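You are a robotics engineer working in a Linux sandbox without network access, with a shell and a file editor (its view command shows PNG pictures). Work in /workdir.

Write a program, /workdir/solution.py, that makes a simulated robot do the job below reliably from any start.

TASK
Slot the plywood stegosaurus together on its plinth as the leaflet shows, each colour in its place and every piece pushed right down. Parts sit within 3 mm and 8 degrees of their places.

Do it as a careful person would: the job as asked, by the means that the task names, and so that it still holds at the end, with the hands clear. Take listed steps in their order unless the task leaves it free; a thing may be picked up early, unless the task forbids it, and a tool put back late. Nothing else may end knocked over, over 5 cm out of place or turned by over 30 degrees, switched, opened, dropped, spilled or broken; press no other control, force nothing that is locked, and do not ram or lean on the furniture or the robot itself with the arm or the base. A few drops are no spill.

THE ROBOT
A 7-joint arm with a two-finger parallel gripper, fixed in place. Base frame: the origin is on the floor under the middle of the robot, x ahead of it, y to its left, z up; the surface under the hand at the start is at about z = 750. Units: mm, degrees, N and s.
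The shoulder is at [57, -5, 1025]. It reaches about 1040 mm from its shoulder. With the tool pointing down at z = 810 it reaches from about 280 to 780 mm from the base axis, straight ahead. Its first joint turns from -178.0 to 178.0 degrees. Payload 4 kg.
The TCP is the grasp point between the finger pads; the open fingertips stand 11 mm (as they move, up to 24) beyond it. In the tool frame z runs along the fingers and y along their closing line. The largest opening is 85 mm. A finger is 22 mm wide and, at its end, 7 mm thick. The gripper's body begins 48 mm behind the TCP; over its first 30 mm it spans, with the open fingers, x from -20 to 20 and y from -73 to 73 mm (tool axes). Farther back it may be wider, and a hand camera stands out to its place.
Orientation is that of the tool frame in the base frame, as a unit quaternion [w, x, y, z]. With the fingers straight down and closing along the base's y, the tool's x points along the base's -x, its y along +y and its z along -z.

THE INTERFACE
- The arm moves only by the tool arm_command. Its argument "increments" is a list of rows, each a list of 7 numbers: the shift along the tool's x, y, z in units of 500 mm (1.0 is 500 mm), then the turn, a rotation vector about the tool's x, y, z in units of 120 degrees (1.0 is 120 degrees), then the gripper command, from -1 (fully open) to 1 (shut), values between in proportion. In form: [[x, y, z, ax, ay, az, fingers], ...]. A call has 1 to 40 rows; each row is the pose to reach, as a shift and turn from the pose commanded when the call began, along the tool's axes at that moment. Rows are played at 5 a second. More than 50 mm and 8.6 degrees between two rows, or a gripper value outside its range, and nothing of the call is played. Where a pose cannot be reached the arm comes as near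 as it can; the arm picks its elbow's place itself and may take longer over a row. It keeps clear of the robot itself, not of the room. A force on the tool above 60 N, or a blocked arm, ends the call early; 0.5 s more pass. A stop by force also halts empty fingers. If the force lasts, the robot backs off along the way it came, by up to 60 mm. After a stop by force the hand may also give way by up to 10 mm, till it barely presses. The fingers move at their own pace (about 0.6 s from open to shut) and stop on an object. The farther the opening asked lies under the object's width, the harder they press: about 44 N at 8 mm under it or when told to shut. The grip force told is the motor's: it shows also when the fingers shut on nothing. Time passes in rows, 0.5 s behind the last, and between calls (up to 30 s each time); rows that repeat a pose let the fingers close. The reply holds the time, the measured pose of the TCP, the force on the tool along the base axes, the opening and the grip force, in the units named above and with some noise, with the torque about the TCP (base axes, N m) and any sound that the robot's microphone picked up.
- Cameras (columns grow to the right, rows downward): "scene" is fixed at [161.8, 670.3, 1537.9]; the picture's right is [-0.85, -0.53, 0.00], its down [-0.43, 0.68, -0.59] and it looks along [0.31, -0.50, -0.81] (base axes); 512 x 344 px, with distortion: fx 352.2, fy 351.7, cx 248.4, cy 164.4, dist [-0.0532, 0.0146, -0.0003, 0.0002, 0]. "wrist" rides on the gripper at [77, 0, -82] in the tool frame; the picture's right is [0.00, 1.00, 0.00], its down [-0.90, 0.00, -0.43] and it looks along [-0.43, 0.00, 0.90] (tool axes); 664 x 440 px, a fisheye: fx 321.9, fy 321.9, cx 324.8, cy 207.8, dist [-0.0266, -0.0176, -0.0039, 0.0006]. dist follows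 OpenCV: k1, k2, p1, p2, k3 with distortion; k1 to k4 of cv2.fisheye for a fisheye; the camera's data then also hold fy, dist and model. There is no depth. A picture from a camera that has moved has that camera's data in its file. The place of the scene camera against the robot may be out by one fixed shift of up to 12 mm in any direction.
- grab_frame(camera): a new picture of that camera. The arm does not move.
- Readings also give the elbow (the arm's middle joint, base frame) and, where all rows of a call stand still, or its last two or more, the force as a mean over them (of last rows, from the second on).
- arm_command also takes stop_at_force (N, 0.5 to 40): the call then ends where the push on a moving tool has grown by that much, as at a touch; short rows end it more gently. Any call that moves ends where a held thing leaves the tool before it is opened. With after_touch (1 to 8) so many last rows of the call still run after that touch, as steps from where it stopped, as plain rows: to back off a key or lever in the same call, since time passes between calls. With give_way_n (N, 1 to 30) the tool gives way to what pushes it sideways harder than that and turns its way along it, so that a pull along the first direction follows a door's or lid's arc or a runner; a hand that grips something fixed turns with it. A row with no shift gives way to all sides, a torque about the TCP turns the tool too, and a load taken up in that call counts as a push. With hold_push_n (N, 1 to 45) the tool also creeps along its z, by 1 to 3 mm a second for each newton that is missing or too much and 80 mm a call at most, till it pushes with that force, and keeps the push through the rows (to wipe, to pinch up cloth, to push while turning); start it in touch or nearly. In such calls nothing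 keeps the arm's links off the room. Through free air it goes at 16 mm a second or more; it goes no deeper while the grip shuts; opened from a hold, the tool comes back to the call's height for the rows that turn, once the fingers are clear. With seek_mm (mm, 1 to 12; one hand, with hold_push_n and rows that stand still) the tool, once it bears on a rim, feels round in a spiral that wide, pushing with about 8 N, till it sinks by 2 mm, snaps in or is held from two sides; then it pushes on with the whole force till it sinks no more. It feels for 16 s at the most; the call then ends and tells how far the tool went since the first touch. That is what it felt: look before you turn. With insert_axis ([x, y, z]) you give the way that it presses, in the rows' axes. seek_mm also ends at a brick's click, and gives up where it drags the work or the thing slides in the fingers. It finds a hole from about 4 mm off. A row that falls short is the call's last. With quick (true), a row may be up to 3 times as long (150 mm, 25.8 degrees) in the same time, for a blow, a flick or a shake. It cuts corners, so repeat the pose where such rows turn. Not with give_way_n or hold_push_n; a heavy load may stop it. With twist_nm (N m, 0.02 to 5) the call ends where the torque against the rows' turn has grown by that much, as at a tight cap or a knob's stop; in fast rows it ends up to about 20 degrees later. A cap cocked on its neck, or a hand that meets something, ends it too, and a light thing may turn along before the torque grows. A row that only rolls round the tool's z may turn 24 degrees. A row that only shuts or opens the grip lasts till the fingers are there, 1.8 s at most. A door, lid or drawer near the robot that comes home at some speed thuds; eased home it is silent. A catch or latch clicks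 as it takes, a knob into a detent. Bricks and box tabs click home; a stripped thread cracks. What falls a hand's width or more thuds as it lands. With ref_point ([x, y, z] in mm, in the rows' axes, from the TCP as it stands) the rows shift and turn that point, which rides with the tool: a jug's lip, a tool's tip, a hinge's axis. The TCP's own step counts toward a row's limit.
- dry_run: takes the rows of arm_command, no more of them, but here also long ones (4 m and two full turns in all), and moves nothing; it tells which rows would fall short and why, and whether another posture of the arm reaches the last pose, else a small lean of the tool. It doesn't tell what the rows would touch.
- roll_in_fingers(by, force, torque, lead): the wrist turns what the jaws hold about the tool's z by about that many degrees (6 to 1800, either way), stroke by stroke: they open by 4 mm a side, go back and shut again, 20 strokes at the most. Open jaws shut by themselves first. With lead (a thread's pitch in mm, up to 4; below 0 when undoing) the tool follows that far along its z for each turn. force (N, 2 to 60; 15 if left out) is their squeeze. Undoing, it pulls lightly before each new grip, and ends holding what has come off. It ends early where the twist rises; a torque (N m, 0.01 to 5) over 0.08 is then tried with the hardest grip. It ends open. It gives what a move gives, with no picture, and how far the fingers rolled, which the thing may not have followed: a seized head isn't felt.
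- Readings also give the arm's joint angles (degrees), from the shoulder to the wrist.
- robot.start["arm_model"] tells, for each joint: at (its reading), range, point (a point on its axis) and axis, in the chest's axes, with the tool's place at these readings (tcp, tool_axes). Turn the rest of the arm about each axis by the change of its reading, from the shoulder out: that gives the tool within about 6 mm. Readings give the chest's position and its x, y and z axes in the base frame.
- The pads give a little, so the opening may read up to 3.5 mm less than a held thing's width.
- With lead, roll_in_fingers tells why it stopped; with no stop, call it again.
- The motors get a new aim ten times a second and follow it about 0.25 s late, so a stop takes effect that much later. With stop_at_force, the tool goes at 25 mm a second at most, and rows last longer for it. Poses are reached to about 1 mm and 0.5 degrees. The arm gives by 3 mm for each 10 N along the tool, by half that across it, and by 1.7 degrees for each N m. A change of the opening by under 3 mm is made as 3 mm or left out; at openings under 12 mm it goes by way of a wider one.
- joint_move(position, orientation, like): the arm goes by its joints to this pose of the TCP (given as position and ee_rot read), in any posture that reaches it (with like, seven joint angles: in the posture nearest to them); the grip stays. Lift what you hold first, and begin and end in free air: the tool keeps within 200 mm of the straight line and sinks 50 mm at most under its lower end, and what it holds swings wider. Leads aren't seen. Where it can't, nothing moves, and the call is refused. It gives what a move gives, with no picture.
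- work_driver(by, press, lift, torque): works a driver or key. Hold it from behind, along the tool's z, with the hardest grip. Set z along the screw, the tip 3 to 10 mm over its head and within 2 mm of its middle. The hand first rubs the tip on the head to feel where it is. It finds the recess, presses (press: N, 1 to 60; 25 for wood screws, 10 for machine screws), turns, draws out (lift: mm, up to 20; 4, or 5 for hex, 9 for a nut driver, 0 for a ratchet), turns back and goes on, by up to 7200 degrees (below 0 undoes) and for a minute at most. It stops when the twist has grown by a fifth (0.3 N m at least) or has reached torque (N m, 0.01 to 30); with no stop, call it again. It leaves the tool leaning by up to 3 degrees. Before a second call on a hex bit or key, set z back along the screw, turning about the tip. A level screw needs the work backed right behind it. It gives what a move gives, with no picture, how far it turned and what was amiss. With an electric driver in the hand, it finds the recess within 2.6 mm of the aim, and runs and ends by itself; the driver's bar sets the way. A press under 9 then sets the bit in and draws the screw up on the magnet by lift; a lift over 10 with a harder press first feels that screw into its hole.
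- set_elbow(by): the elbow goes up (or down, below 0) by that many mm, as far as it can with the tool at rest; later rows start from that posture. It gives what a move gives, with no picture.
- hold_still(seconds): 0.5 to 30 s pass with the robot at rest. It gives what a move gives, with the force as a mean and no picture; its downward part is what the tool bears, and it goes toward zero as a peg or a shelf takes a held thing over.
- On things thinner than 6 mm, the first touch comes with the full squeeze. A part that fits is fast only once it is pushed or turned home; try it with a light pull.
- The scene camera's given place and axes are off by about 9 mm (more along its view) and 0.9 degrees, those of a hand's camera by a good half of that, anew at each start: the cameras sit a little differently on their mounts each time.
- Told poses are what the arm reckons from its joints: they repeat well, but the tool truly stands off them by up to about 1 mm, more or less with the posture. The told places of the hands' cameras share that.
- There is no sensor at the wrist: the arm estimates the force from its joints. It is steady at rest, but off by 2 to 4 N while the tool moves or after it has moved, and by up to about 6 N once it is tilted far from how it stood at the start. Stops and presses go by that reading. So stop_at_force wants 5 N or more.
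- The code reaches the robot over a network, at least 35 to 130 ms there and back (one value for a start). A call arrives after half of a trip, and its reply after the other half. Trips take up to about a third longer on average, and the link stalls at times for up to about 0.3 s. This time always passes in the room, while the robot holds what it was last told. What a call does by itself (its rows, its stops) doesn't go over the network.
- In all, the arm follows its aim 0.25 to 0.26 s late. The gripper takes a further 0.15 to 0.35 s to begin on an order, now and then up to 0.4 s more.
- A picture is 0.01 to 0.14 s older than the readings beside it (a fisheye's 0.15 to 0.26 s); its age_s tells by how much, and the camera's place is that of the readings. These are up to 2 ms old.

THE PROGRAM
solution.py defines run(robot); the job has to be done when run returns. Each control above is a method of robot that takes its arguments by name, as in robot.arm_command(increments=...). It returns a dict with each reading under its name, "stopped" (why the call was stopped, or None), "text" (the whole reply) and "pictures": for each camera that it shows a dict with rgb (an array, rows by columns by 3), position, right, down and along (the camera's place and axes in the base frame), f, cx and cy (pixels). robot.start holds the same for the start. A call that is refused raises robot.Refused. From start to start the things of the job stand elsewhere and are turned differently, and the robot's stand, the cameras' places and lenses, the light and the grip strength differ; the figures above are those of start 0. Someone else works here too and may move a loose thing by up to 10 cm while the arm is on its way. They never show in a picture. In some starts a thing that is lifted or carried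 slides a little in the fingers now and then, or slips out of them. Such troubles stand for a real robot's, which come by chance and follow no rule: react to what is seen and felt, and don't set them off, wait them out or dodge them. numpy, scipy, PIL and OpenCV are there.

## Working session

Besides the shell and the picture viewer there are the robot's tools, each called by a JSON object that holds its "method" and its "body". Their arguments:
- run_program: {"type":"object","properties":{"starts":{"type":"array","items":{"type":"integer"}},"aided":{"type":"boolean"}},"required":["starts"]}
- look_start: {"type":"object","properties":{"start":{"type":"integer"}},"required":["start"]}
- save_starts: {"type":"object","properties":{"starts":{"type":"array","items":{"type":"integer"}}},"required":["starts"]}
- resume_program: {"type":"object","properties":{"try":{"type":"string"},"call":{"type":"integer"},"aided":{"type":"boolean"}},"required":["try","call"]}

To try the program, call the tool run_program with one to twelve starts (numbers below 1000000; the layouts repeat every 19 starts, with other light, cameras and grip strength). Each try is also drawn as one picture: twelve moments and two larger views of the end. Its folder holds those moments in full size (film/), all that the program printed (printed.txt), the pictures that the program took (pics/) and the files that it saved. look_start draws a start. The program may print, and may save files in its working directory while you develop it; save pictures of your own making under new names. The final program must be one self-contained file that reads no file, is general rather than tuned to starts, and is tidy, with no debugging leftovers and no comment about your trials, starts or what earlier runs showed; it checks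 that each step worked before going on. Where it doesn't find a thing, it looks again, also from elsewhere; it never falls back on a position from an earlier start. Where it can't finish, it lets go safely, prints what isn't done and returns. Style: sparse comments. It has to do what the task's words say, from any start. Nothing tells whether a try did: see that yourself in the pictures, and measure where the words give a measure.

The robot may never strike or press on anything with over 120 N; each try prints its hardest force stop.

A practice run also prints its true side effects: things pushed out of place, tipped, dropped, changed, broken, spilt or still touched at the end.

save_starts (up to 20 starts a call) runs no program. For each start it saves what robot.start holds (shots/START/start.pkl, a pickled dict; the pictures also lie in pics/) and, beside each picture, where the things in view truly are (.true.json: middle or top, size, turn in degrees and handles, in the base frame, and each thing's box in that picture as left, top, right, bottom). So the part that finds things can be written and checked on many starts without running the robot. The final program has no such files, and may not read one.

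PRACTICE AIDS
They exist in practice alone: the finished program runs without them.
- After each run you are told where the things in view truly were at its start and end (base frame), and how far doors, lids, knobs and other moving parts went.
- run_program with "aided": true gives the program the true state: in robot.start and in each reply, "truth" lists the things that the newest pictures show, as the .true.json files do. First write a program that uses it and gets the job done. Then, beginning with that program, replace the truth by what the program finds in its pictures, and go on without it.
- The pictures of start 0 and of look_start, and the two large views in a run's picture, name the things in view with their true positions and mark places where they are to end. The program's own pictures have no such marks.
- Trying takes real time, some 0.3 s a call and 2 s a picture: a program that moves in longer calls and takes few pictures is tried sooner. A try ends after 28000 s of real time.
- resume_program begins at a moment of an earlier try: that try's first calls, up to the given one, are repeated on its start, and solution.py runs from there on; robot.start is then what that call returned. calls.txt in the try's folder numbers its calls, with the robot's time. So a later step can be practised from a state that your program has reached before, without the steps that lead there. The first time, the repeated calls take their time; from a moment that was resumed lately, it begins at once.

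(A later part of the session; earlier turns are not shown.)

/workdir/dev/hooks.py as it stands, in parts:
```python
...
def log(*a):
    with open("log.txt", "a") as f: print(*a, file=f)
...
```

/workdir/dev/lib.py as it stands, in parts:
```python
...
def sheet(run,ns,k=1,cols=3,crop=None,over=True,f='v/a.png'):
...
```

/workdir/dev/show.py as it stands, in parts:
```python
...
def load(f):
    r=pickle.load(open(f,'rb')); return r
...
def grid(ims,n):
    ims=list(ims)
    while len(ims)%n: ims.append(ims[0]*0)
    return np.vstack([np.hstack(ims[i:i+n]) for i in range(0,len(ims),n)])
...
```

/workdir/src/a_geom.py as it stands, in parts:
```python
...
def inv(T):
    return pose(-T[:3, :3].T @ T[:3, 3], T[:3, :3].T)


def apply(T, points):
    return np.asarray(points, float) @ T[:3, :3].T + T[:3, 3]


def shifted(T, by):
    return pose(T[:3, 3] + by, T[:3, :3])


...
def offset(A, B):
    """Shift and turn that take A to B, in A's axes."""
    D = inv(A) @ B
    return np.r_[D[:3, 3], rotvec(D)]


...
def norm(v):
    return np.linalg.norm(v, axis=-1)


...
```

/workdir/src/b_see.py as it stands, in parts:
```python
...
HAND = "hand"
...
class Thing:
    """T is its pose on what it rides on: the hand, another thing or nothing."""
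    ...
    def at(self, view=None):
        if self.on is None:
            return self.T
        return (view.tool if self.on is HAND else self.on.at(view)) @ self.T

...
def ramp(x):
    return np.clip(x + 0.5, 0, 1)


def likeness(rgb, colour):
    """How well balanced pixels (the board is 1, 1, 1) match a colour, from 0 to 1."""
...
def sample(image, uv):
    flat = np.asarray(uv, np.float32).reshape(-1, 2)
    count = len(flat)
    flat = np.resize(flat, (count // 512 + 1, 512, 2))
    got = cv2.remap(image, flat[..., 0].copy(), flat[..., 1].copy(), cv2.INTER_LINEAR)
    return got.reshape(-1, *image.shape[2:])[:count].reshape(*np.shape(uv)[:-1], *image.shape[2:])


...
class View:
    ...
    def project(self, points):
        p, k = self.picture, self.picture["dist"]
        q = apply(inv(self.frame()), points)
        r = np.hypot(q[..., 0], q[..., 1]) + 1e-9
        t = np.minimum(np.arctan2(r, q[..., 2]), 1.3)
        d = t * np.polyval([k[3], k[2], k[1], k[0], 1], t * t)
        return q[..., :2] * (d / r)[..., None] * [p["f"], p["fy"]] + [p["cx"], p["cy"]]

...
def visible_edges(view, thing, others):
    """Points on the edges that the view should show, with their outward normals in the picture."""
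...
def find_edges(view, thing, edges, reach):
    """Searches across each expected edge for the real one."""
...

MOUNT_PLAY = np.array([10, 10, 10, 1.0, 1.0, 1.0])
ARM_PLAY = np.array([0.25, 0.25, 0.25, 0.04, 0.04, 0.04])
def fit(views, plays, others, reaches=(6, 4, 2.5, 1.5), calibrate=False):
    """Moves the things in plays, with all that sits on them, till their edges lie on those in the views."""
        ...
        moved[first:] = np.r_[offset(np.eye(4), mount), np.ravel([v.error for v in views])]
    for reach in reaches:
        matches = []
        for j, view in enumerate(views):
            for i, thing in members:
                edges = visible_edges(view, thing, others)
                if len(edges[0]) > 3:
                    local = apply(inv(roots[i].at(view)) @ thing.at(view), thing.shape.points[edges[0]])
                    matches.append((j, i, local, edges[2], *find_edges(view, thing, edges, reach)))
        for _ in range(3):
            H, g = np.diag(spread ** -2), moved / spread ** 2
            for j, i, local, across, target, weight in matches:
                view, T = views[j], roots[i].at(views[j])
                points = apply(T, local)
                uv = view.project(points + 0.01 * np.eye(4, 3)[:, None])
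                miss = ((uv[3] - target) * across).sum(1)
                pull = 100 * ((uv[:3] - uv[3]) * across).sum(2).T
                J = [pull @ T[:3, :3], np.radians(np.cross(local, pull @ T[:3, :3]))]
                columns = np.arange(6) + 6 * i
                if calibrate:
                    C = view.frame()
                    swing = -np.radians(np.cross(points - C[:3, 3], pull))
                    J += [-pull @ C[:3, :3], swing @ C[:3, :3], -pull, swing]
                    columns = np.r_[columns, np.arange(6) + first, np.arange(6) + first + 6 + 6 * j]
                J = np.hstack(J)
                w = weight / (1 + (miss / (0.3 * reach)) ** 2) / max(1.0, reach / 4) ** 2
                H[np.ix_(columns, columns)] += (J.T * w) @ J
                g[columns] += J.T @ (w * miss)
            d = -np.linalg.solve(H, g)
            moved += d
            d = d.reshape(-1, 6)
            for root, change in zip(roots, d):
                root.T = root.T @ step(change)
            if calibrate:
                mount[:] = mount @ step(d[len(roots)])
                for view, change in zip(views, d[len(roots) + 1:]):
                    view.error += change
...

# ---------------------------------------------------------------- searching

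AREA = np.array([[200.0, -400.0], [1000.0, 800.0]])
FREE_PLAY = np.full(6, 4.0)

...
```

```bash
cd /workdir && cat > dev/ll.sh <<'E'
grep -vE "^    c[0-9]|^      trial" /workdir/runs/$1_start$2/log.txt | awk '/^    view/{v=$2; next} {print "v" v, $0}' | tr -s ' ' | cut -c1-${3:-150}
E
sh dev/ll.sh 011 9 | sed -n '/SEAT back blue/,$p'; echo; sh dev/ll.sh 011 5 | sed -n '/SEAT head/,$p';  sh dev/ll.sh 011 8 | sed -n '/SEAT head/,$p'; sh dev/ll.sh 011 10 | sed -n '2,16p'
python - <<'E'
from dev.lib import *
sheet('011_start9',[62,63,64,65,66,70,71,72,82,83,84,85],k=2,cols=4,crop=(230,130,440,360))
E
```

```text
v60 SEAT back blue plate cost 0.0 lean 0
v61 pick back blue plate [-0.1 0.74 0.04 -0.02 0.04 0.65] agree 0.79
v63 sight held [-1.04 0.25 -1.33 -0.15 -0.85 -0.05] mate [ 0.18 0.43 -0.48 0.58 -0.09 0.34] [0.74 0.88]
v64 sight held [ 0.03 0.04 0. -0.03 0.02 0. ] mate [ 0.21 0.18 -0.35 0.55 -0.13 0.32] [0.75 0.79]
v64 at mouth [ 0.53 -0.09 -23.82 0.09 -0.11 -0.13]
v64 left 2.7 True [ 3.5 -1.7 0.8]
v65 sight held [-0.12 0.02 -0.15 -0.01 0.11 0. ] mate [ 0.36 0.15 0.04 0.79 -0.07 0.44] [0.79 0.77]
v66 placed agree 0.68
v66 SEAT back pink plate cost 1.2 lean 10
v67 pick back pink plate [ 1.72 1.63 0.01 -0.02 0.01 0.54] agree 0.87
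v69 sight held [ 0.99 0.12 0.87 -0.09 0.3 0.01] mate [ 0.14 0.24 -0.48 0.54 -0.15 0.38] [0.69 0.74]
v70 sight held [ 0.27 0.09 0.31 -0.05 -0.08 -0.01] mate [ 0.09 -0.08 -0. 0.47 -0.21 0.37] [0.65 0.79]
v70 at mouth [ 4.01 -0.2 -23.43 0.09 0.09 0.02]
v70 left 1.5 True [ 3.9 -0.2 2.1]
v71 sight held [ 0.21 0.1 0.5 -0.09 -0.27 -0. ] mate [ 0.35 0.08 0.28 0.76 -0.54 0.43] [0.61 0.81]
v72 placed agree 0.10
v72 SEAT tail cost 1.0 lean 10
v73 pick tail [-0.08 0.3 0.01 -0.04 0. 0.42] agree 0.81
v75 sight held [ 0.14 0.45 -0.15 -0.37 -0.15 0.05] mate [ 0.17 0.65 -0.85 0.52 0.01 0.49] [0.82 0.87]
v76 sight held [-0.04 0.01 0.13 0.01 -0.12 0.09] mate [ 0.22 0.62 -0.53 0.55 -0.06 0.48] [0.85 0.91]
v76 at mouth [ 4.3 0.27 -25.43 -0.31 -0.17 -0.12]
v76 left 0.3 False [ 2.1 -0.2 2.8]
v77 sight held [-0.03 0.07 0.01 -0.03 0.27 0.15] mate [ 0.12 0.66 -0.08 0.75 -0.43 0.22] [0.85 0.91]
v78 placed agree 0.77
v80 SEAT head cost 0.5 lean 0
v81 pick head [ 0.35 -0.27 0.02 -0. 0.05 -0.03] agree 0.97
v83 sight held [-1.06 -0.34 0.03 0.09 0.47 -0.17] mate [ 0.25 -0.03 -0.04 -0.01 0.09 0.01] [0.9 0.8]
v84 sight held [-0.23 -0.06 -0.6 0.02 0.51 -0.04] mate [ 0.54 0.08 -0.19 0.01 0.14 0.08] [0.85 0.86]
v84 at mouth [ 0.33 0.32 -18.23 0.3 0.08 -0.12]
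v84 left 0.4 False [3. 0.8 1.9]
v85 sight held [-0.28 -0.01 -0.35 0.02 0.33 0.02] mate [ 0.02 -0.15 0.02 0.08 -0.01 0.04] [0.76 0.88]
v86 placed agree 0.00

v88 SEAT head cost 0.0 lean 0
v89 pick head [ 0.24 0.1 0. -0.01 0.01 -0.19] agree 0.97
v91 sight held [-0.5 0.12 -2.12 -0.03 -0.39 0.07] mate [-0.55 0.48 0.14 0.35 0.02 0.11] [0.95 0.79]
v92 sight held [-0.1 0.05 1.81 0. 0.81 0.06] mate [ 0. 0.47 -0.03 0.14 0.01 0.07] [0.9 0.74]
v92 at mouth [ 0.18 0.4 -18.28 -0.01 -0.19 -0.2 ]
v92 left 1.2 False [0.1 1.2 0.1]
v93 sight held [ 0.22 0.01 -0.2 -0. 0.5 0.02] mate [-0.04 0.59 -0.03 0.21 0.02 -0.08] [0.96 0.8 ]
v94 placed agree 0.00
v80 SEAT head cost 0.1 lean 0
v81 pick head [ 0.35 0.03 0.01 0.01 0.03 -0.06] agree 0.95
v83 sight held [-0.6 -0.37 0.1 0.11 0.37 -0.16] mate [ 0.25 -0.29 -0.04 0.18 0.03 -0.26] [0.59 0.7 ]
v84 sight held [-0.26 0.01 -0.43 -0. 0.31 -0.01] mate [ 0.5 -0.54 -0.22 0.13 0.15 -0.11] [0.8 0.63]
v84 at mouth [ 0.25 -0.35 -17.89 -0.25 -0.07 -0.01]
v84 left 0.4 False [-1.5 -2.1 0.3]
v85 sight held [-0.14 -0.13 -0.68 0.04 0.17 -0.06] mate [ 0.02 -0.47 0.01 0.06 -0.01 -0.21] [0.85 0.68]
v86 placed agree 0.21
v6 SEAT front legs cost 0.0 lean 0
v7 pick back legs [ 0.44 0.03 0. 0.02 -0.03 0.51] agree 0.91
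v8 TROUBLE front legs stopped on the way: stopped in row 9: the held thing left the tool; the commanded pose is now the measured one
v14 review back legs (array([570.05, 349.33, 794.79]), array([ 0., -0., 1.]))
v14 SEAT front legs cost 0.0 lean 0
v15 pick front legs [ 0.42 0.04 -0.01 0. 0.03 0.47] agree 0.96
v17 sight held [-0.28 0.18 -0.4 0.01 -0.16 0.09] mate [ 0.36 -0.08 -0.18 0.34 0.66 0.12] [0.9 0.94]
v18 sight held [ 0.12 0.01 -0.22 0. -0.15 -0.01] mate [ 0.31 -0.13 -0.26 0.37 0.51 0.1 ] [0.88 0.97]
v18 at mouth [ -0.15 -0.09 -15.83 -0.07 0.35 0.17]
v18 left 11.0 True [-0.3 1.3 0.5]
v19 sight held [-0.1 -0.19 0.08 -0.06 0.11 -0.13] mate [ 0.32 -0.16 -0.43 0.28 0.52 0.03] [0.86 0.95]
v20 sight held [-0.05 0.21 -0.17 -0.01 0.03 0.13] mate [ 0.44 -0.36 -0.3 0.19 0.31 -0.07] [0.89 0.96]
v20 at mouth [ 0.14 0.22 -16.34 0. -0.44 -0.11]
v20 left 0.7 True [-1.1 0.7 2.5]
v21 sight held [ 0. -0.01 0.04 -0.02 0.07 -0.02] mate [ 0.58 -0.39 -0.31 0.02 0.4 0.02] [0.84 0.94]
```

View /workdir/v/a.png

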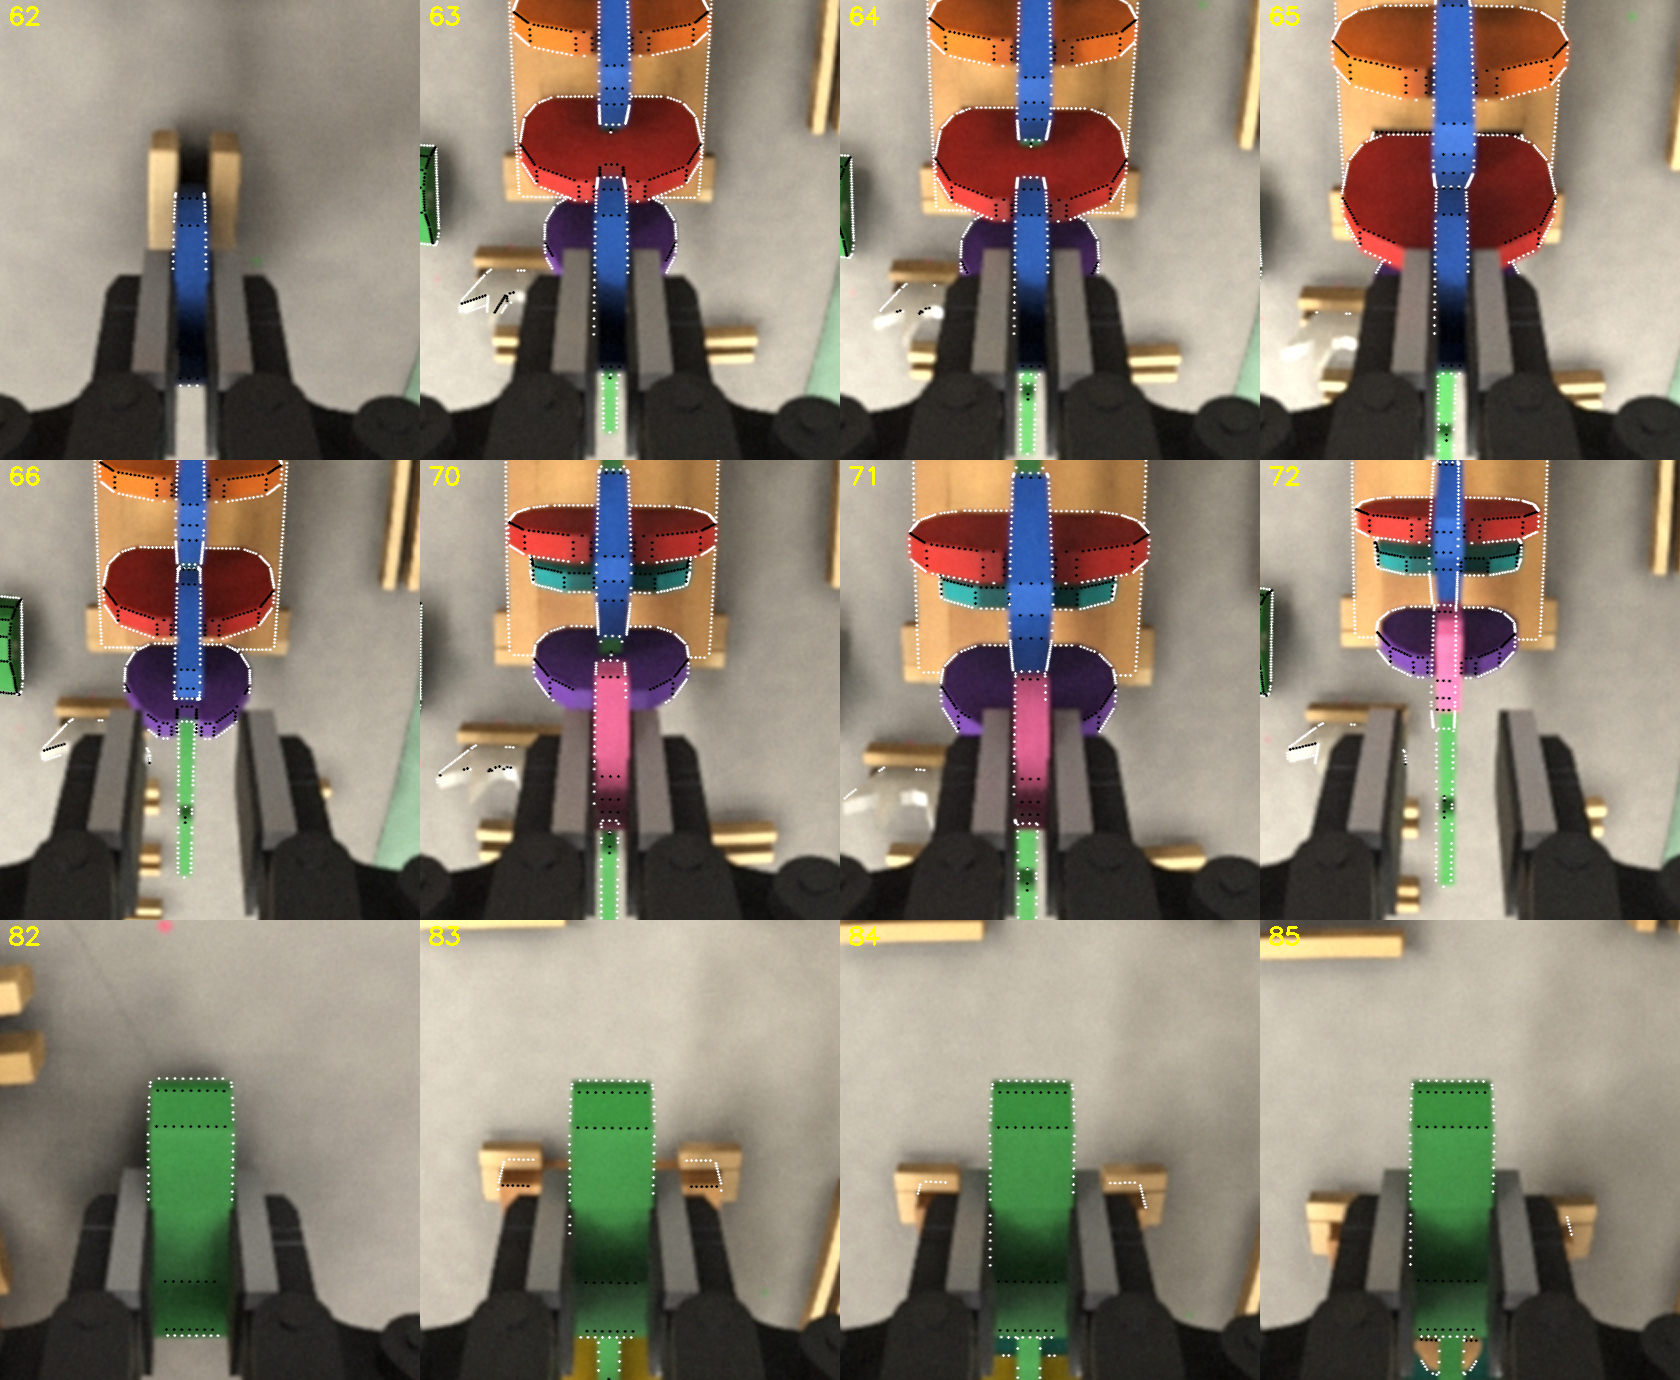

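```bash
cd /workdir && for s in 2 3 4 6 7 11; do echo "== $s"; grep -E "trial head|view|SEAT head" runs/011_start$s/log.txt | grep -B2 -A0 "trial head" | tail -8 | cut -c1-110; done; python - <<'E'
from dev.lib import *
ims=[]
for s in (2,3,4,6,7,11):
    L=open(f'runs/011_start{s}/log.txt').read().split('\n')
    i=max(k for k,l in enumerate(L) if 'trial head' in l)
    n=[int(l.split()[1]) for l in L[:i] if l.startswith('    view')][-2:]
    for k in n: ims.append(cv2.resize(bgr(V(f'011_start{s}',k)),None,fx=.6,fy=.6,interpolation=cv2.INTER_AREA))
cv2.imwrite('v/a.png',grid(ims,4))
E
```

```text
== 2
      trial head 0.81 0.66 [488.06 444.35 763.02] [-0. -0.  1.]
      trial head 0.81 0.66 [489.59 443.45 768.08] [-0.42 -0.03 -0.91]
      trial head 0.81 0.63 [488.53 444.2  762.91] [-0. -0. -1.]
      trial head 0.81 0.78 [489.33 444.52 771.81] [0. 0. 1.]
      trial head 0.81 0.82 [488.8  442.66 760.55] [-0.42 -0.01 -0.91]
      trial head 0.8 0.44 [487.55 444.56 760.85] [-0.42  0.05 -0.91]
      trial head 0.8 0.5 [489.17 443.63 772.03] [-0. -0.  1.]
      trial head 0.8 0.36 [493.72 432.95 776.6 ] [1. 0. 0.]
== 3
      trial head 0.75 0.57 [403.32 509.09 762.27] [-0.42 -0.01 -0.91]
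      trial head 0.74 0.48 [404.16 508.55 772.04] [-0.  0.  1.]
      trial head 0.73 0.4 [396.74 505.95 771.93] [-0. -0.  1.]
      trial head 0.73 0.19 [418.82 515.04 776.47] [ 1.  0. -0.]
      trial head 0.72 0.45 [404.7  508.88 763.02] [ 0. -0. -1.]
      trial head 0.72 0.49 [402.66 508.11 763.04] [-0.  0. -1.]
      trial head 0.72 0.43 [401.78 507.86 761.88] [-0.42 -0.04 -0.91]
      trial head 0.71 0.37 [413.21 511.22 785.51] [1. 0. 0.]
== 4
      trial head 0.81 0.49 [729.43 194.08 766.32] [-0. -1. -0.]
      trial head 0.78 0.32 [725.74 196.12 766.44] [-0.  1.  0.]
      trial head 0.77 0.44 [723.09 194.8  760.65] [-0.42 -0.04 -0.91]
      trial head 0.77 0.42 [723.31 195.11 763.03] [ 0. -0.  1.]
      trial head 0.75 0.3 [724.04 195.48 762.98] [-0.  0. -1.]
      trial head 0.74 0.21 [722.12 196.09 771.97] [-0. -0.  1.]
      trial head 0.74 0.41 [724.32 197.25 760.77] [-0.42  0.01 -0.91]
      trial head 0.73 0.42 [723.5  195.57 762.96] [-0. -0.  1.]
== 6
      trial head 0.83 0.56 [474.94 225.75 770.2 ] [-0.42 -0.12 -0.9 ]
      trial head 0.82 0.3 [475.94 226.56 771.92] [-0.  0.  1.]
      trial head 0.82 0.71 [474.9  225.08 763.15] [0. 0. 1.]
      trial head 0.81 0.14 [475.93 231.76 776.47] [ 1.  0. -0.]
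      trial head 0.81 0.7 [475.57 225.23 762.9 ] [-0.  0. -1.]
      trial head 0.81 0.51 [474.37 226.28 763.01] [-0.  0.  1.]
      trial head 0.81 0.73 [473.51 225.34 759.7 ] [-0.42  0.12 -0.9 ]
      trial head 0.81 0.63 [475.41 225.72 763.  ] [ 0. -0. -1.]
== 7
      trial head 0.83 0.57 [484.22 222.08 763.01] [-0.  0.  1.]
      trial head 0.83 0.47 [486.43 223.06 771.97] [ 0. -0. -1.]
      trial head 0.82 0.47 [485.54 222.51 770.65] [-0.42 -0.07 -0.91]
      trial head 0.82 0.2 [490.01 225.11 785.49] [1. 0. 0.]
      trial head 0.81 0.81 [486.   223.78 768.68] [-0.42  0.02 -0.91]
      trial head 0.8 0.71 [485.49 222.53 772.27] [ 0. -0.  1.]
      trial head 0.8 0.41 [485.84 223.22 771.95] [-0.  0.  1.]
      trial head 0.8 0.61 [483.23 221.4  763.  ] [0. 0. 1.]
== 11
      trial head 0.82 0.44 [573.75 306.85 769.09] [-0.42  0.06 -0.91]
      trial head 0.79 0.48 [572.92 307.46 763.09] [ 0.  0. -1.]
      trial head 0.78 0.25 [583.14 308.28 776.45] [ 1. -0. -0.]
      trial head 0.78 0.76 [572.21 307.58 769.08] [-0.42  0.01 -0.91]
      trial head 0.76 0.5 [572.43 307.4  772.11] [-0. -0.  1.]
      trial head 0.75 0.55 [573.51 308.38 762.96] [ 0.  0. -1.]
      trial head 0.74 0.5 [573.95 308.06 771.86] [-0.  0. -1.]
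      trial head 0.73 0.35 [564.55 309.09 776.52] [ 1.  0. -0.]
```

View /workdir/v/a.png

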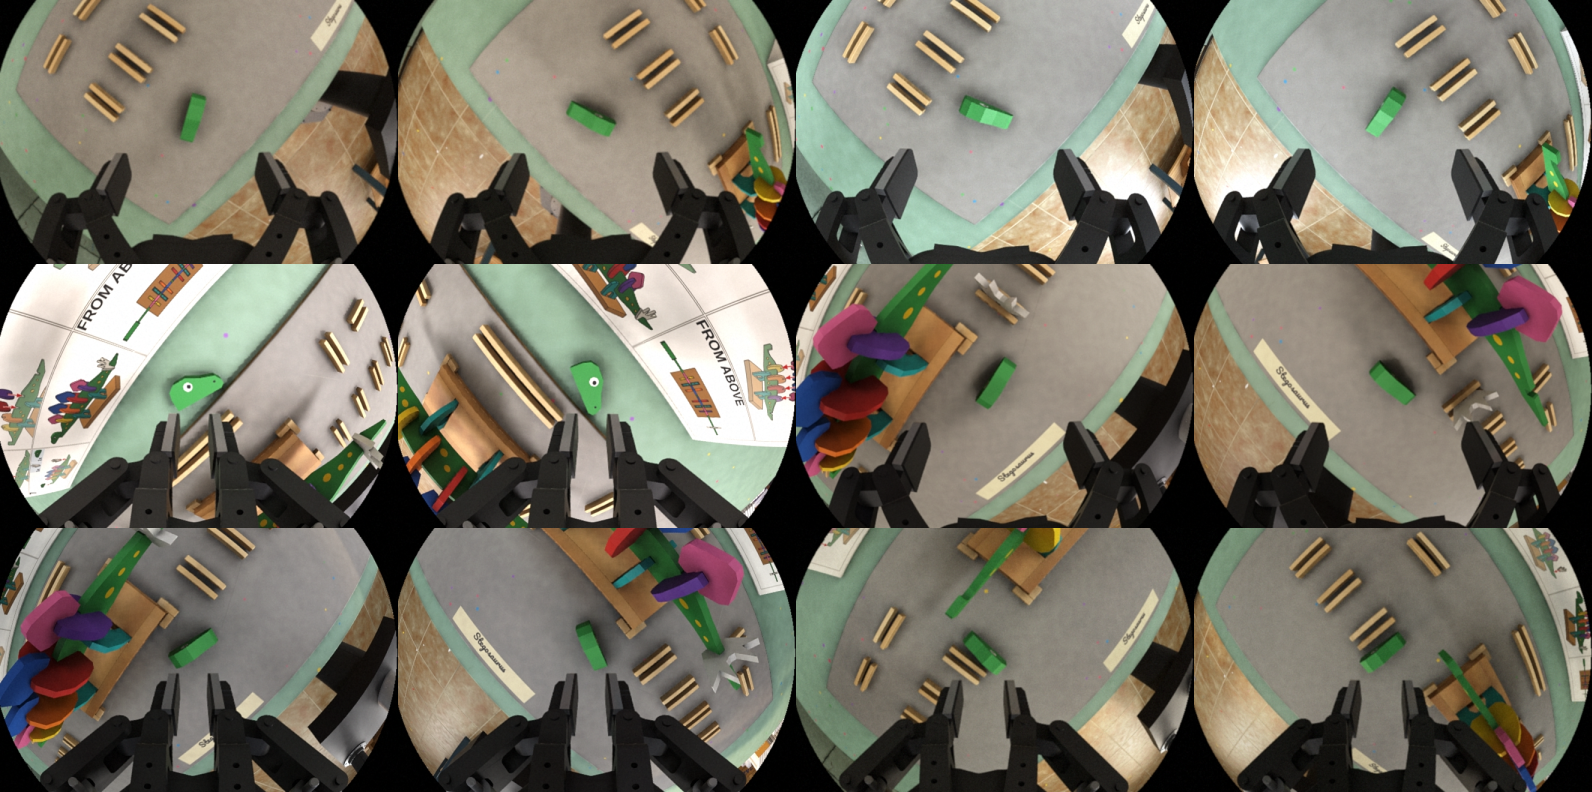

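```bash
cd /workdir && python - <<'E'
p='src/b_see.py'; s=open(p).read()
s=s.replace("matches.append((j, i, local, edges[2], *find_edges(view, thing, edges, reach)))","matches.append((j, i, local, *edges[2:4], *find_edges(view, thing, edges, reach)))")
s=s.replace("for j, i, local, across, target, weight in matches:","for j, i, local, across, outline, target, weight in matches:")
s=s.replace('''                H[np.ix_(columns, columns)] += (J.T * w) @ J
                g[columns] += J.T @ (w * miss)
''','''                # blur makes a whole outline look a little wider or narrower, which says nothing of the pose
                W = np.vstack([J.T, miss]) * w
                swell = W @ outline
                normal = W @ np.c_[J, miss] - np.outer(swell, swell) / (w @ outline + BLUR ** -2)
                H[np.ix_(columns, columns)] += normal[:-1, :-1]
                g[columns] += normal[:-1, -1]
''')
s=s.replace("MOUNT_PLAY =","BLUR = 0.5\nMOUNT_PLAY =")
s=s.replace('''

# ---------------------------------------------------------------- searching
''','''

def slide(view, piece, others):
    """How far the piece has slid down in the fingers, told by where its narrow edge begins and ends."""
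    shape, down = piece.shape, -view.tool[2, :3]
    trial = Thing(piece.name, shape, piece.colour)
    trial.on, others = HAND, [t for t in others if t is not piece]
    slides, scores = np.arange(-2, 26, 0.5), []
    for by in slides:
        trial.T = shifted(piece.T, down * by)
        index, uv, across, outline, _ = visible_edges(view, trial, others)
        ends = np.abs(shape.along[index, 1]) > 0.9
        inner, outer = (sample(view.rgb, uv[ends] + s * across[ends]) for s in (-1.5, 1.5))
        change = np.minimum(norm(inner - outer) / np.maximum(norm(inner), 0.4), 0.5)
        own = [np.maximum(likeness(rgb[None], piece.colour)[0], ramp((0.3 - rgb.max(1)) / 0.1)) if piece.colour != "white"
               else 1 - likeness(rgb[None], "any")[0] for rgb in (inner, outer)]
        scores.append((np.where(outline[ends], own[0] * (change + 0.2 * (1 - own[1])), 0.3 * change * own[0] * own[1])).sum() - 0.01 * abs(by))
    return slides[np.argmax(scores)], np.array(scores)


# ---------------------------------------------------------------- searching
''')
open(p,'w').write(s)
E
cat > dev/t_grip.py <<'E'
from dev.lib import *
import sys,os
res=[]
for d in sorted(glob.glob(f'runs/{sys.argv[1]}_start*'),key=lambda s:int(s.split('start')[1])):
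    ref=None
    for n in range(1,400):
        if not os.path.exists(f'{d}/view{n}.pkl'): break
        r=load(f'{d}/view{n}.pkl'); h=[t for t in r.get('things',[]) if t[4]]
        if not h or r['opening']<3: ref=None; continue
        v=V(d[5:],n); th=TH(v); p=[t for t in th if t.on is HAND][0]
        mid=apply(p.at(v),p.shape.middle)
        t=min(r['truth'],key=lambda t:norm(np.array(t['centre'])-mid))
        loc=apply(inv(v.tool),t['centre'])
        if ref is None:
            T0=p.T; fit([v],{p:np.array([.7,.3,.15,.2,.3,.2])},th,(4,2.5,1.5)); ref=(p.T,loc,offset(T0,p.T)); continue
        true=-(v.tool[:3,:3]@(loc-ref[1]))[2]
        p.T=ref[0]; s,sc=slide(v,p,th)
        p.T=shifted(p.T,-v.tool[2,:3]*s); T1=p.T
        fit([v],{p:np.array([.15,.3,1.,.2,.5,.2])},th,(2.5,1.5))
        est=-offset(ref[0],p.T)[2]
        res.append((est-true,ref[2][0],est if true<1.9 else 0))
        if abs(est-true)>1.5 or true>1.9: print(d[5:],n,p.name,'true %.1f scan %.1f est %.1f'%(true,s,est),ref[2][:3],offset(T1,p.T)[[0,4]],'!!!' if abs(est-true)>1.5 else '')
res=np.array(res); print(len(res),res.mean(0),res.std(0),np.abs(res).max(0))
E
python -m dev.t_grip 011
```

```text
011_start0 11 back legs true 0.1 scan 12.0 est 11.5 [0.05 0.   0.  ] [0.   0.03] !!!
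011_start0 16 front legs true -0.4 scan 3.5 est 2.7 [-0.06 -0.01 -0.01] [-0.04 -0.14] !!!
011_start0 17 front legs true 0.1 scan 12.5 est 12.2 [-0.06 -0.01 -0.01] [0.01 0.14] !!!
011_start0 28 yellow rib true -0.3 scan 1.0 est 1.3 [-0.39  0.08  0.01] [0.01 0.18] !!!
011_start0 46 front pink plate true 0.1 scan 10.0 est 10.1 [-0.52 -0.29  0.01] [0.01 0.09] !!!
011_start0 47 front pink plate true 0.6 scan -2.0 est -1.7 [-0.52 -0.29  0.01] [0.02 0.13] !!!
011_start0 48 front pink plate true -0.1 scan -2.0 est -1.8 [-0.52 -0.29  0.01] [0.02 0.13] !!!
011_start0 58 back blue plate true 3.1 scan 2.0 est 2.3 [ 0.34 -0.19 -0.  ] [0.01 0.24] 
011_start0 59 back blue plate true 3.0 scan 1.5 est 1.9 [ 0.34 -0.19 -0.  ] [0.03 0.32] 
011_start0 60 back blue plate true 2.8 scan -0.5 est -0.0 [ 0.34 -0.19 -0.  ] [0.02 0.07] !!!
011_start0 96 head true -0.6 scan 1.5 est 1.4 [ 0.27 -0.62  0.04] [-0.03 -0.22] !!!
011_start0 97 head true -0.1 scan 1.5 est 1.5 [ 0.27 -0.62  0.04] [-0.   -0.15] !!!
011_start0 98 head true -0.1 scan 1.5 est 1.5 [ 0.27 -0.62  0.04] [-0.01 -0.15] !!!
011_start1 29 yellow rib true 0.2 scan 5.5 est 6.1 [-0.11 -0.33  0.  ] [0.02 0.14] !!!
011_start1 51 front pink plate true -0.1 scan 2.0 est 2.0 [-0.05  0.28  0.  ] [-0.03 -0.21] !!!
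011_start1 52 front pink plate true 3.6 scan 2.5 est 2.6 [-0.05  0.28  0.  ] [-0.05 -0.22] 
011_start1 53 front pink plate true 4.4 scan 3.0 est 3.1 [-0.05  0.28  0.  ] [-0.04 -0.15] 
011_start2 11 back legs true 0.2 scan 10.5 est 10.9 [-0.2   0.51 -0.02] [-0.01 -0.21] !!!
011_start2 13 back legs true -0.1 scan 11.0 est 11.2 [-0.2   0.51 -0.02] [-0.01 -0.09] !!!
011_start2 19 front legs true 0.2 scan 11.5 est 12.0 [-0.22 -0.31 -0.01] [0.01 0.25] !!!
011_start2 29 yellow rib true 15.9 scan 16.5 est 16.5 [ 0.03 -0.52  0.  ] [ 0.01 -0.07] 
011_start2 30 yellow rib true 16.0 scan 23.5 est 23.5 [ 0.03 -0.52  0.  ] [ 0. -0.] !!!
011_start2 31 yellow rib true 15.3 scan 23.0 est 22.8 [ 0.03 -0.52  0.  ] [-0.01 -0.07] !!!
011_start2 32 yellow rib true 15.7 scan 23.0 est 22.9 [ 0.03 -0.52  0.  ] [-0.01 -0.06] !!!
011_start2 33 yellow rib true 16.0 scan 22.5 est 22.4 [ 0.03 -0.52  0.  ] [-0. -0.] !!!
011_start2 34 yellow rib true 15.4 scan 17.5 est 16.9 [ 0.03 -0.52  0.  ] [-0.02 -0.3 ] 
011_start2 35 yellow rib true 15.2 scan 23.0 est 22.8 [ 0.03 -0.52  0.  ] [-0.01 -0.06] !!!
011_start2 36 yellow rib true 15.3 scan 23.0 est 22.8 [ 0.03 -0.52  0.  ] [-0.   -0.06] !!!
011_start2 37 yellow rib true 15.8 scan 22.5 est 22.3 [ 0.03 -0.52  0.  ] [-0.01 -0.07] !!!
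011_start2 41 orange rib true 2.3 scan 4.0 est 3.5 [-0.11 -0.46  0.01] [-0.03 -0.07] 
011_start2 42 orange rib true 2.4 scan 1.5 est 2.0 [-0.11 -0.46  0.01] [0.02 0.03] 
011_start2 43 orange rib true 2.6 scan 12.5 est 12.2 [-0.11 -0.46  0.01] [-0.01 -0.09] !!!
011_start2 59 front pink plate true -0.6 scan 18.5 est 18.5 [-0.44  0.59  0.  ] [-0.03 -0.16] !!!
011_start2 60 front pink plate true 0.0 scan 25.5 est 25.5 [-0.44  0.59  0.  ] [0.01 0.04] !!!
011_start2 61 front pink plate true 0.6 scan 25.0 est 25.0 [-0.44  0.59  0.  ] [-0.02 -0.13] !!!
011_start3 11 back legs true 0.2 scan -2.0 est -1.4 [-0.07 -0.02 -0.01] [-0.   -0.22] !!!
011_start3 13 back legs true -0.1 scan 9.5 est 9.0 [-0.07 -0.02 -0.01] [0.02 0.16] !!!
011_start3 29 yellow rib true -0.2 scan 5.5 est 5.9 [-0.01 -0.1  -0.01] [0.01 0.09] !!!
011_start3 30 yellow rib true 0.5 scan 6.0 est 6.4 [-0.01 -0.1  -0.01] [0.02 0.12] !!!
011_start3 31 yellow rib true -0.2 scan 5.5 est 6.0 [-0.01 -0.1  -0.01] [0.02 0.16] !!!
011_start3 35 orange rib true 14.5 scan 6.0 est 6.2 [-0.15  0.1   0.01] [0.01 0.03] !!!
011_start3 36 orange rib true 14.9 scan 6.0 est 6.2 [-0.15  0.1   0.01] [0.01 0.03] !!!
011_start3 37 orange rib true 14.8 scan 6.0 est 6.2 [-0.15  0.1   0.01] [0.02 0.07] !!!
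011_start3 38 orange rib true 14.9 scan 6.0 est 6.2 [-0.15  0.1   0.01] [ 0. -0.] !!!
011_start3 39 orange rib true 14.6 scan 5.5 est 5.7 [-0.15  0.1   0.01] [0.01 0.02] !!!
011_start3 40 orange rib true 15.3 scan 6.0 est 6.2 [-0.15  0.1   0.01] [0.01 0.05] !!!
011_start3 41 orange rib true 15.4 scan 6.0 est 6.4 [-0.15  0.1   0.01] [0.02 0.15] !!!
011_start3 42 orange rib true 14.3 scan 5.5 est 5.6 [-0.15  0.1   0.01] [-0.   -0.07] !!!
011_start3 43 orange rib true 14.9 scan 6.0 est 6.1 [-0.15  0.1   0.01] [0.   0.01] !!!
011_start3 48 red rib true 0.5 scan -1.5 est -1.1 [-0.07 -0.04 -0.01] [0.03 0.03] !!!
011_start3 72 back blue plate true 0.0 scan 20.5 est 20.8 [-0.41  0.02 -0.  ] [-0.01 -0.1 ] !!!
011_start3 77 back pink plate true 4.4 scan 5.5 est 5.2 [ 0.01 -0.17  0.  ] [0.02 0.05] 
011_start3 78 back pink plate true 4.5 scan 5.5 est 5.3 [ 0.01 -0.17  0.  ] [ 0.01 -0.01] 
011_start3 79 back pink plate true 4.4 scan 6.5 est 6.4 [ 0.01 -0.17  0.  ] [0.   0.01] !!!
011_start4 29 yellow rib true 0.5 scan 5.0 est 5.4 [0.28 0.29 0.  ] [-0.01 -0.17] !!!
011_start5 51 back pink plate true 0.5 scan 24.5 est 24.4 [0.05 0.01 0.  ] [0.03 0.11] !!!
011_start5 52 back pink plate true -0.0 scan -2.0 est -2.0 [0.05 0.01 0.  ] [ 0.   -0.01] !!!
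011_start5 53 back pink plate true 0.4 scan -1.5 est -1.5 [0.05 0.01 0.  ] [-0.  -0.1] !!!
011_start5 71 front pink plate true 0.1 scan 7.0 est 6.9 [-0.03  0.06  0.01] [0.   0.03] !!!
011_start5 75 tail true 0.6 scan -1.0 est -1.0 [0.12 0.28 0.  ] [-0.   -0.05] !!!
011_start5 91 head true 0.1 scan 1.5 est 1.9 [-0.39  0.04  0.04] [ 0.   -0.21] !!!
011_start6 29 yellow rib true 0.1 scan 5.0 est 5.3 [ 0.21 -0.15  0.  ] [-0.01 -0.15] !!!
011_start6 52 front pink plate true 0.0 scan 24.5 est 24.5 [ 0.1  -0.04  0.  ] [0.02 0.1 ] !!!
011_start7 17 front legs true -0.1 scan 9.0 est 8.8 [0.08 0.13 0.01] [-0.   -0.01] !!!
011_start7 29 yellow rib true 0.4 scan 5.5 est 5.8 [ 0.2  -0.11  0.  ] [-0.01 -0.16] !!!
011_start7 35 orange rib true -0.0 scan 6.0 est 6.1 [-0.03  0.09  0.01] [0.   0.07] !!!
011_start7 40 red rib true 0.3 scan 6.0 est 6.1 [-0.13 -0.08  0.  ] [-0.   -0.05] !!!
011_start7 41 red rib true 0.1 scan 6.0 est 5.6 [-0.13 -0.08  0.  ] [0.01 0.1 ] !!!
011_start7 51 front pink plate true -0.3 scan -2.0 est -2.0 [0.25 0.24 0.  ] [0.02 0.04] !!!
011_start7 70 back pink plate true -0.4 scan -2.0 est -1.9 [-0.24 -0.01  0.01] [-0.01 -0.03] !!!
011_start8 27 yellow rib true -0.1 scan 6.0 est 6.3 [0.14 0.27 0.01] [-0.01 -0.08] !!!
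011_start8 28 yellow rib true -0.2 scan 5.5 est 5.7 [0.14 0.27 0.01] [-0.01 -0.06] !!!
011_start8 29 yellow rib true -0.2 scan 5.5 est 5.7 [0.14 0.27 0.01] [-0.01 -0.11] !!!
011_start8 34 orange rib true 0.1 scan -2.0 est -1.6 [-0.18  0.06 -0.01] [-0.03 -0.08] !!!
011_start8 35 orange rib true -0.2 scan -2.0 est -1.8 [-0.18  0.06 -0.01] [-0.02 -0.06] !!!
011_start9 27 yellow rib true 3.2 scan 4.0 est 4.1 [-0.43 -0.48  0.02] [ 0.01 -0.17] 
011_start9 28 yellow rib true 4.1 scan 5.0 est 4.7 [-0.43 -0.48  0.02] [ 0.   -0.19] 
011_start9 29 yellow rib true 3.7 scan 8.0 est 8.2 [-0.43 -0.48  0.02] [0.01 0.08] !!!
011_start9 39 red rib true 4.0 scan 4.0 est 4.0 [0.35 0.7  0.01] [ 0.01 -0.06] 
011_start9 40 red rib true 3.8 scan 4.5 est 4.0 [0.35 0.7  0.01] [ 0.02 -0.08] 
011_start9 41 red rib true 3.8 scan 4.0 est 3.8 [0.35 0.7  0.01] [ 0.01 -0.17] 
011_start9 52 front pink plate true 0.3 scan -2.0 est -2.2 [0.05 0.2  0.01] [0.04 0.14] !!!
011_start9 53 front pink plate true 0.5 scan -1.5 est -1.7 [0.05 0.2  0.01] [0.04 0.11] !!!
011_start9 63 back blue plate true 3.8 scan 4.5 est 3.8 [-0.25  0.23 -0.  ] [0.03 0.05] 
011_start9 64 back blue plate true 3.4 scan 4.5 est 3.7 [-0.25  0.23 -0.  ] [0.03 0.09] 
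011_start9 65 back blue plate true 3.4 scan 5.0 est 4.3 [-0.25  0.23 -0.  ] [0.02 0.2 ] 
011_start9 69 back pink plate true 0.1 scan -2.0 est -2.1 [0.97 0.34 0.02] [-0.01 -0.  ] !!!
011_start9 71 back pink plate true -0.0 scan -2.0 est -2.0 [0.97 0.34 0.02] [0.   0.01] !!!
011_start10 21 front legs true 0.4 scan 8.5 est 8.3 [ 0.13  0.25 -0.01] [-0.   -0.06] !!!
011_start10 39 yellow rib true 0.0 scan 5.0 est 5.2 [-0.07 -0.25 -0.  ] [-0.01 -0.09] !!!
011_start10 43 orange rib true -0.3 scan -2.0 est -1.9 [ 0.13 -0.23 -0.  ] [-0.01  0.21] !!!
011_start10 44 orange rib true 2.1 scan 0.0 est -0.1 [ 0.13 -0.23 -0.  ] [-0.    0.11] !!!
011_start10 45 orange rib true 2.1 scan 0.0 est -0.5 [ 0.13 -0.23 -0.  ] [0.02 0.1 ] !!!
011_start10 69 front blue plate true -0.4 scan 1.0 est 1.2 [ 0.43 -0.22  0.01] [-0.02 -0.03] !!!
011_start10 73 back blue plate true 2.5 scan 1.5 est 1.9 [-0.25 -0.07 -0.01] [-0.01 -0.17] 
011_start10 74 back blue plate true 2.5 scan 0.5 est 1.2 [-0.25 -0.07 -0.01] [-0.02 -0.21] 
011_start10 75 back blue plate true 2.2 scan 4.0 est 3.2 [-0.25 -0.07 -0.01] [0.03 0.22] 
011_start11 11 back legs true 0.2 scan 11.0 est 11.1 [ 0.02  0.73 -0.01] [-0.01 -0.11] !!!
011_start11 17 front legs true 0.1 scan 10.5 est 10.9 [ 0.11  0.7  -0.01] [-0.01 -0.16] !!!
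011_start11 29 yellow rib true -0.4 scan 5.5 est 5.5 [ 0.12  0.13 -0.01] [0.01 0.07] !!!
011_start11 58 front blue plate true 4.0 scan 2.5 est 2.6 [ 0.32 -0.07 -0.01] [-0.01 -0.03] 
011_start11 59 front blue plate true 3.5 scan 3.5 est 3.4 [ 0.32 -0.07 -0.01] [-0.02 -0.13] 
457 [ 0.68 -0.01  0.7 ] [3.68 0.25 3.32] [25.42  0.97 25.45]
```

```bash
cd /workdir && python - <<'E'
from dev.lib import *
ims=[]
for s,ns in ((0,[8,9,11,44,46,48,57,58,60]),(2,[28,29,30,58,59,60]),(3,[34,35,36,71,72]),(8,[26,27,29,74,75,77]),(5,[49,51,90,91]),(10,[43,44])):
    for n in ns:
        v=V(f'011_start{s}',n); c=int(v.project(apply(v.tool,[0,0,10]))[0])
        im=bgr(v)[110:360,c-26:c+26]; im=(255*(im/255.)**.7).astype(np.uint8); im=up(im,2).copy()
        cv2.putText(im,f'{s}:{n}',(4,16),0,.55,(0,0,255),2); ims.append(im)
cv2.imwrite('v/a.png',grid(ims,16))
E
```

```text
(no output)
```

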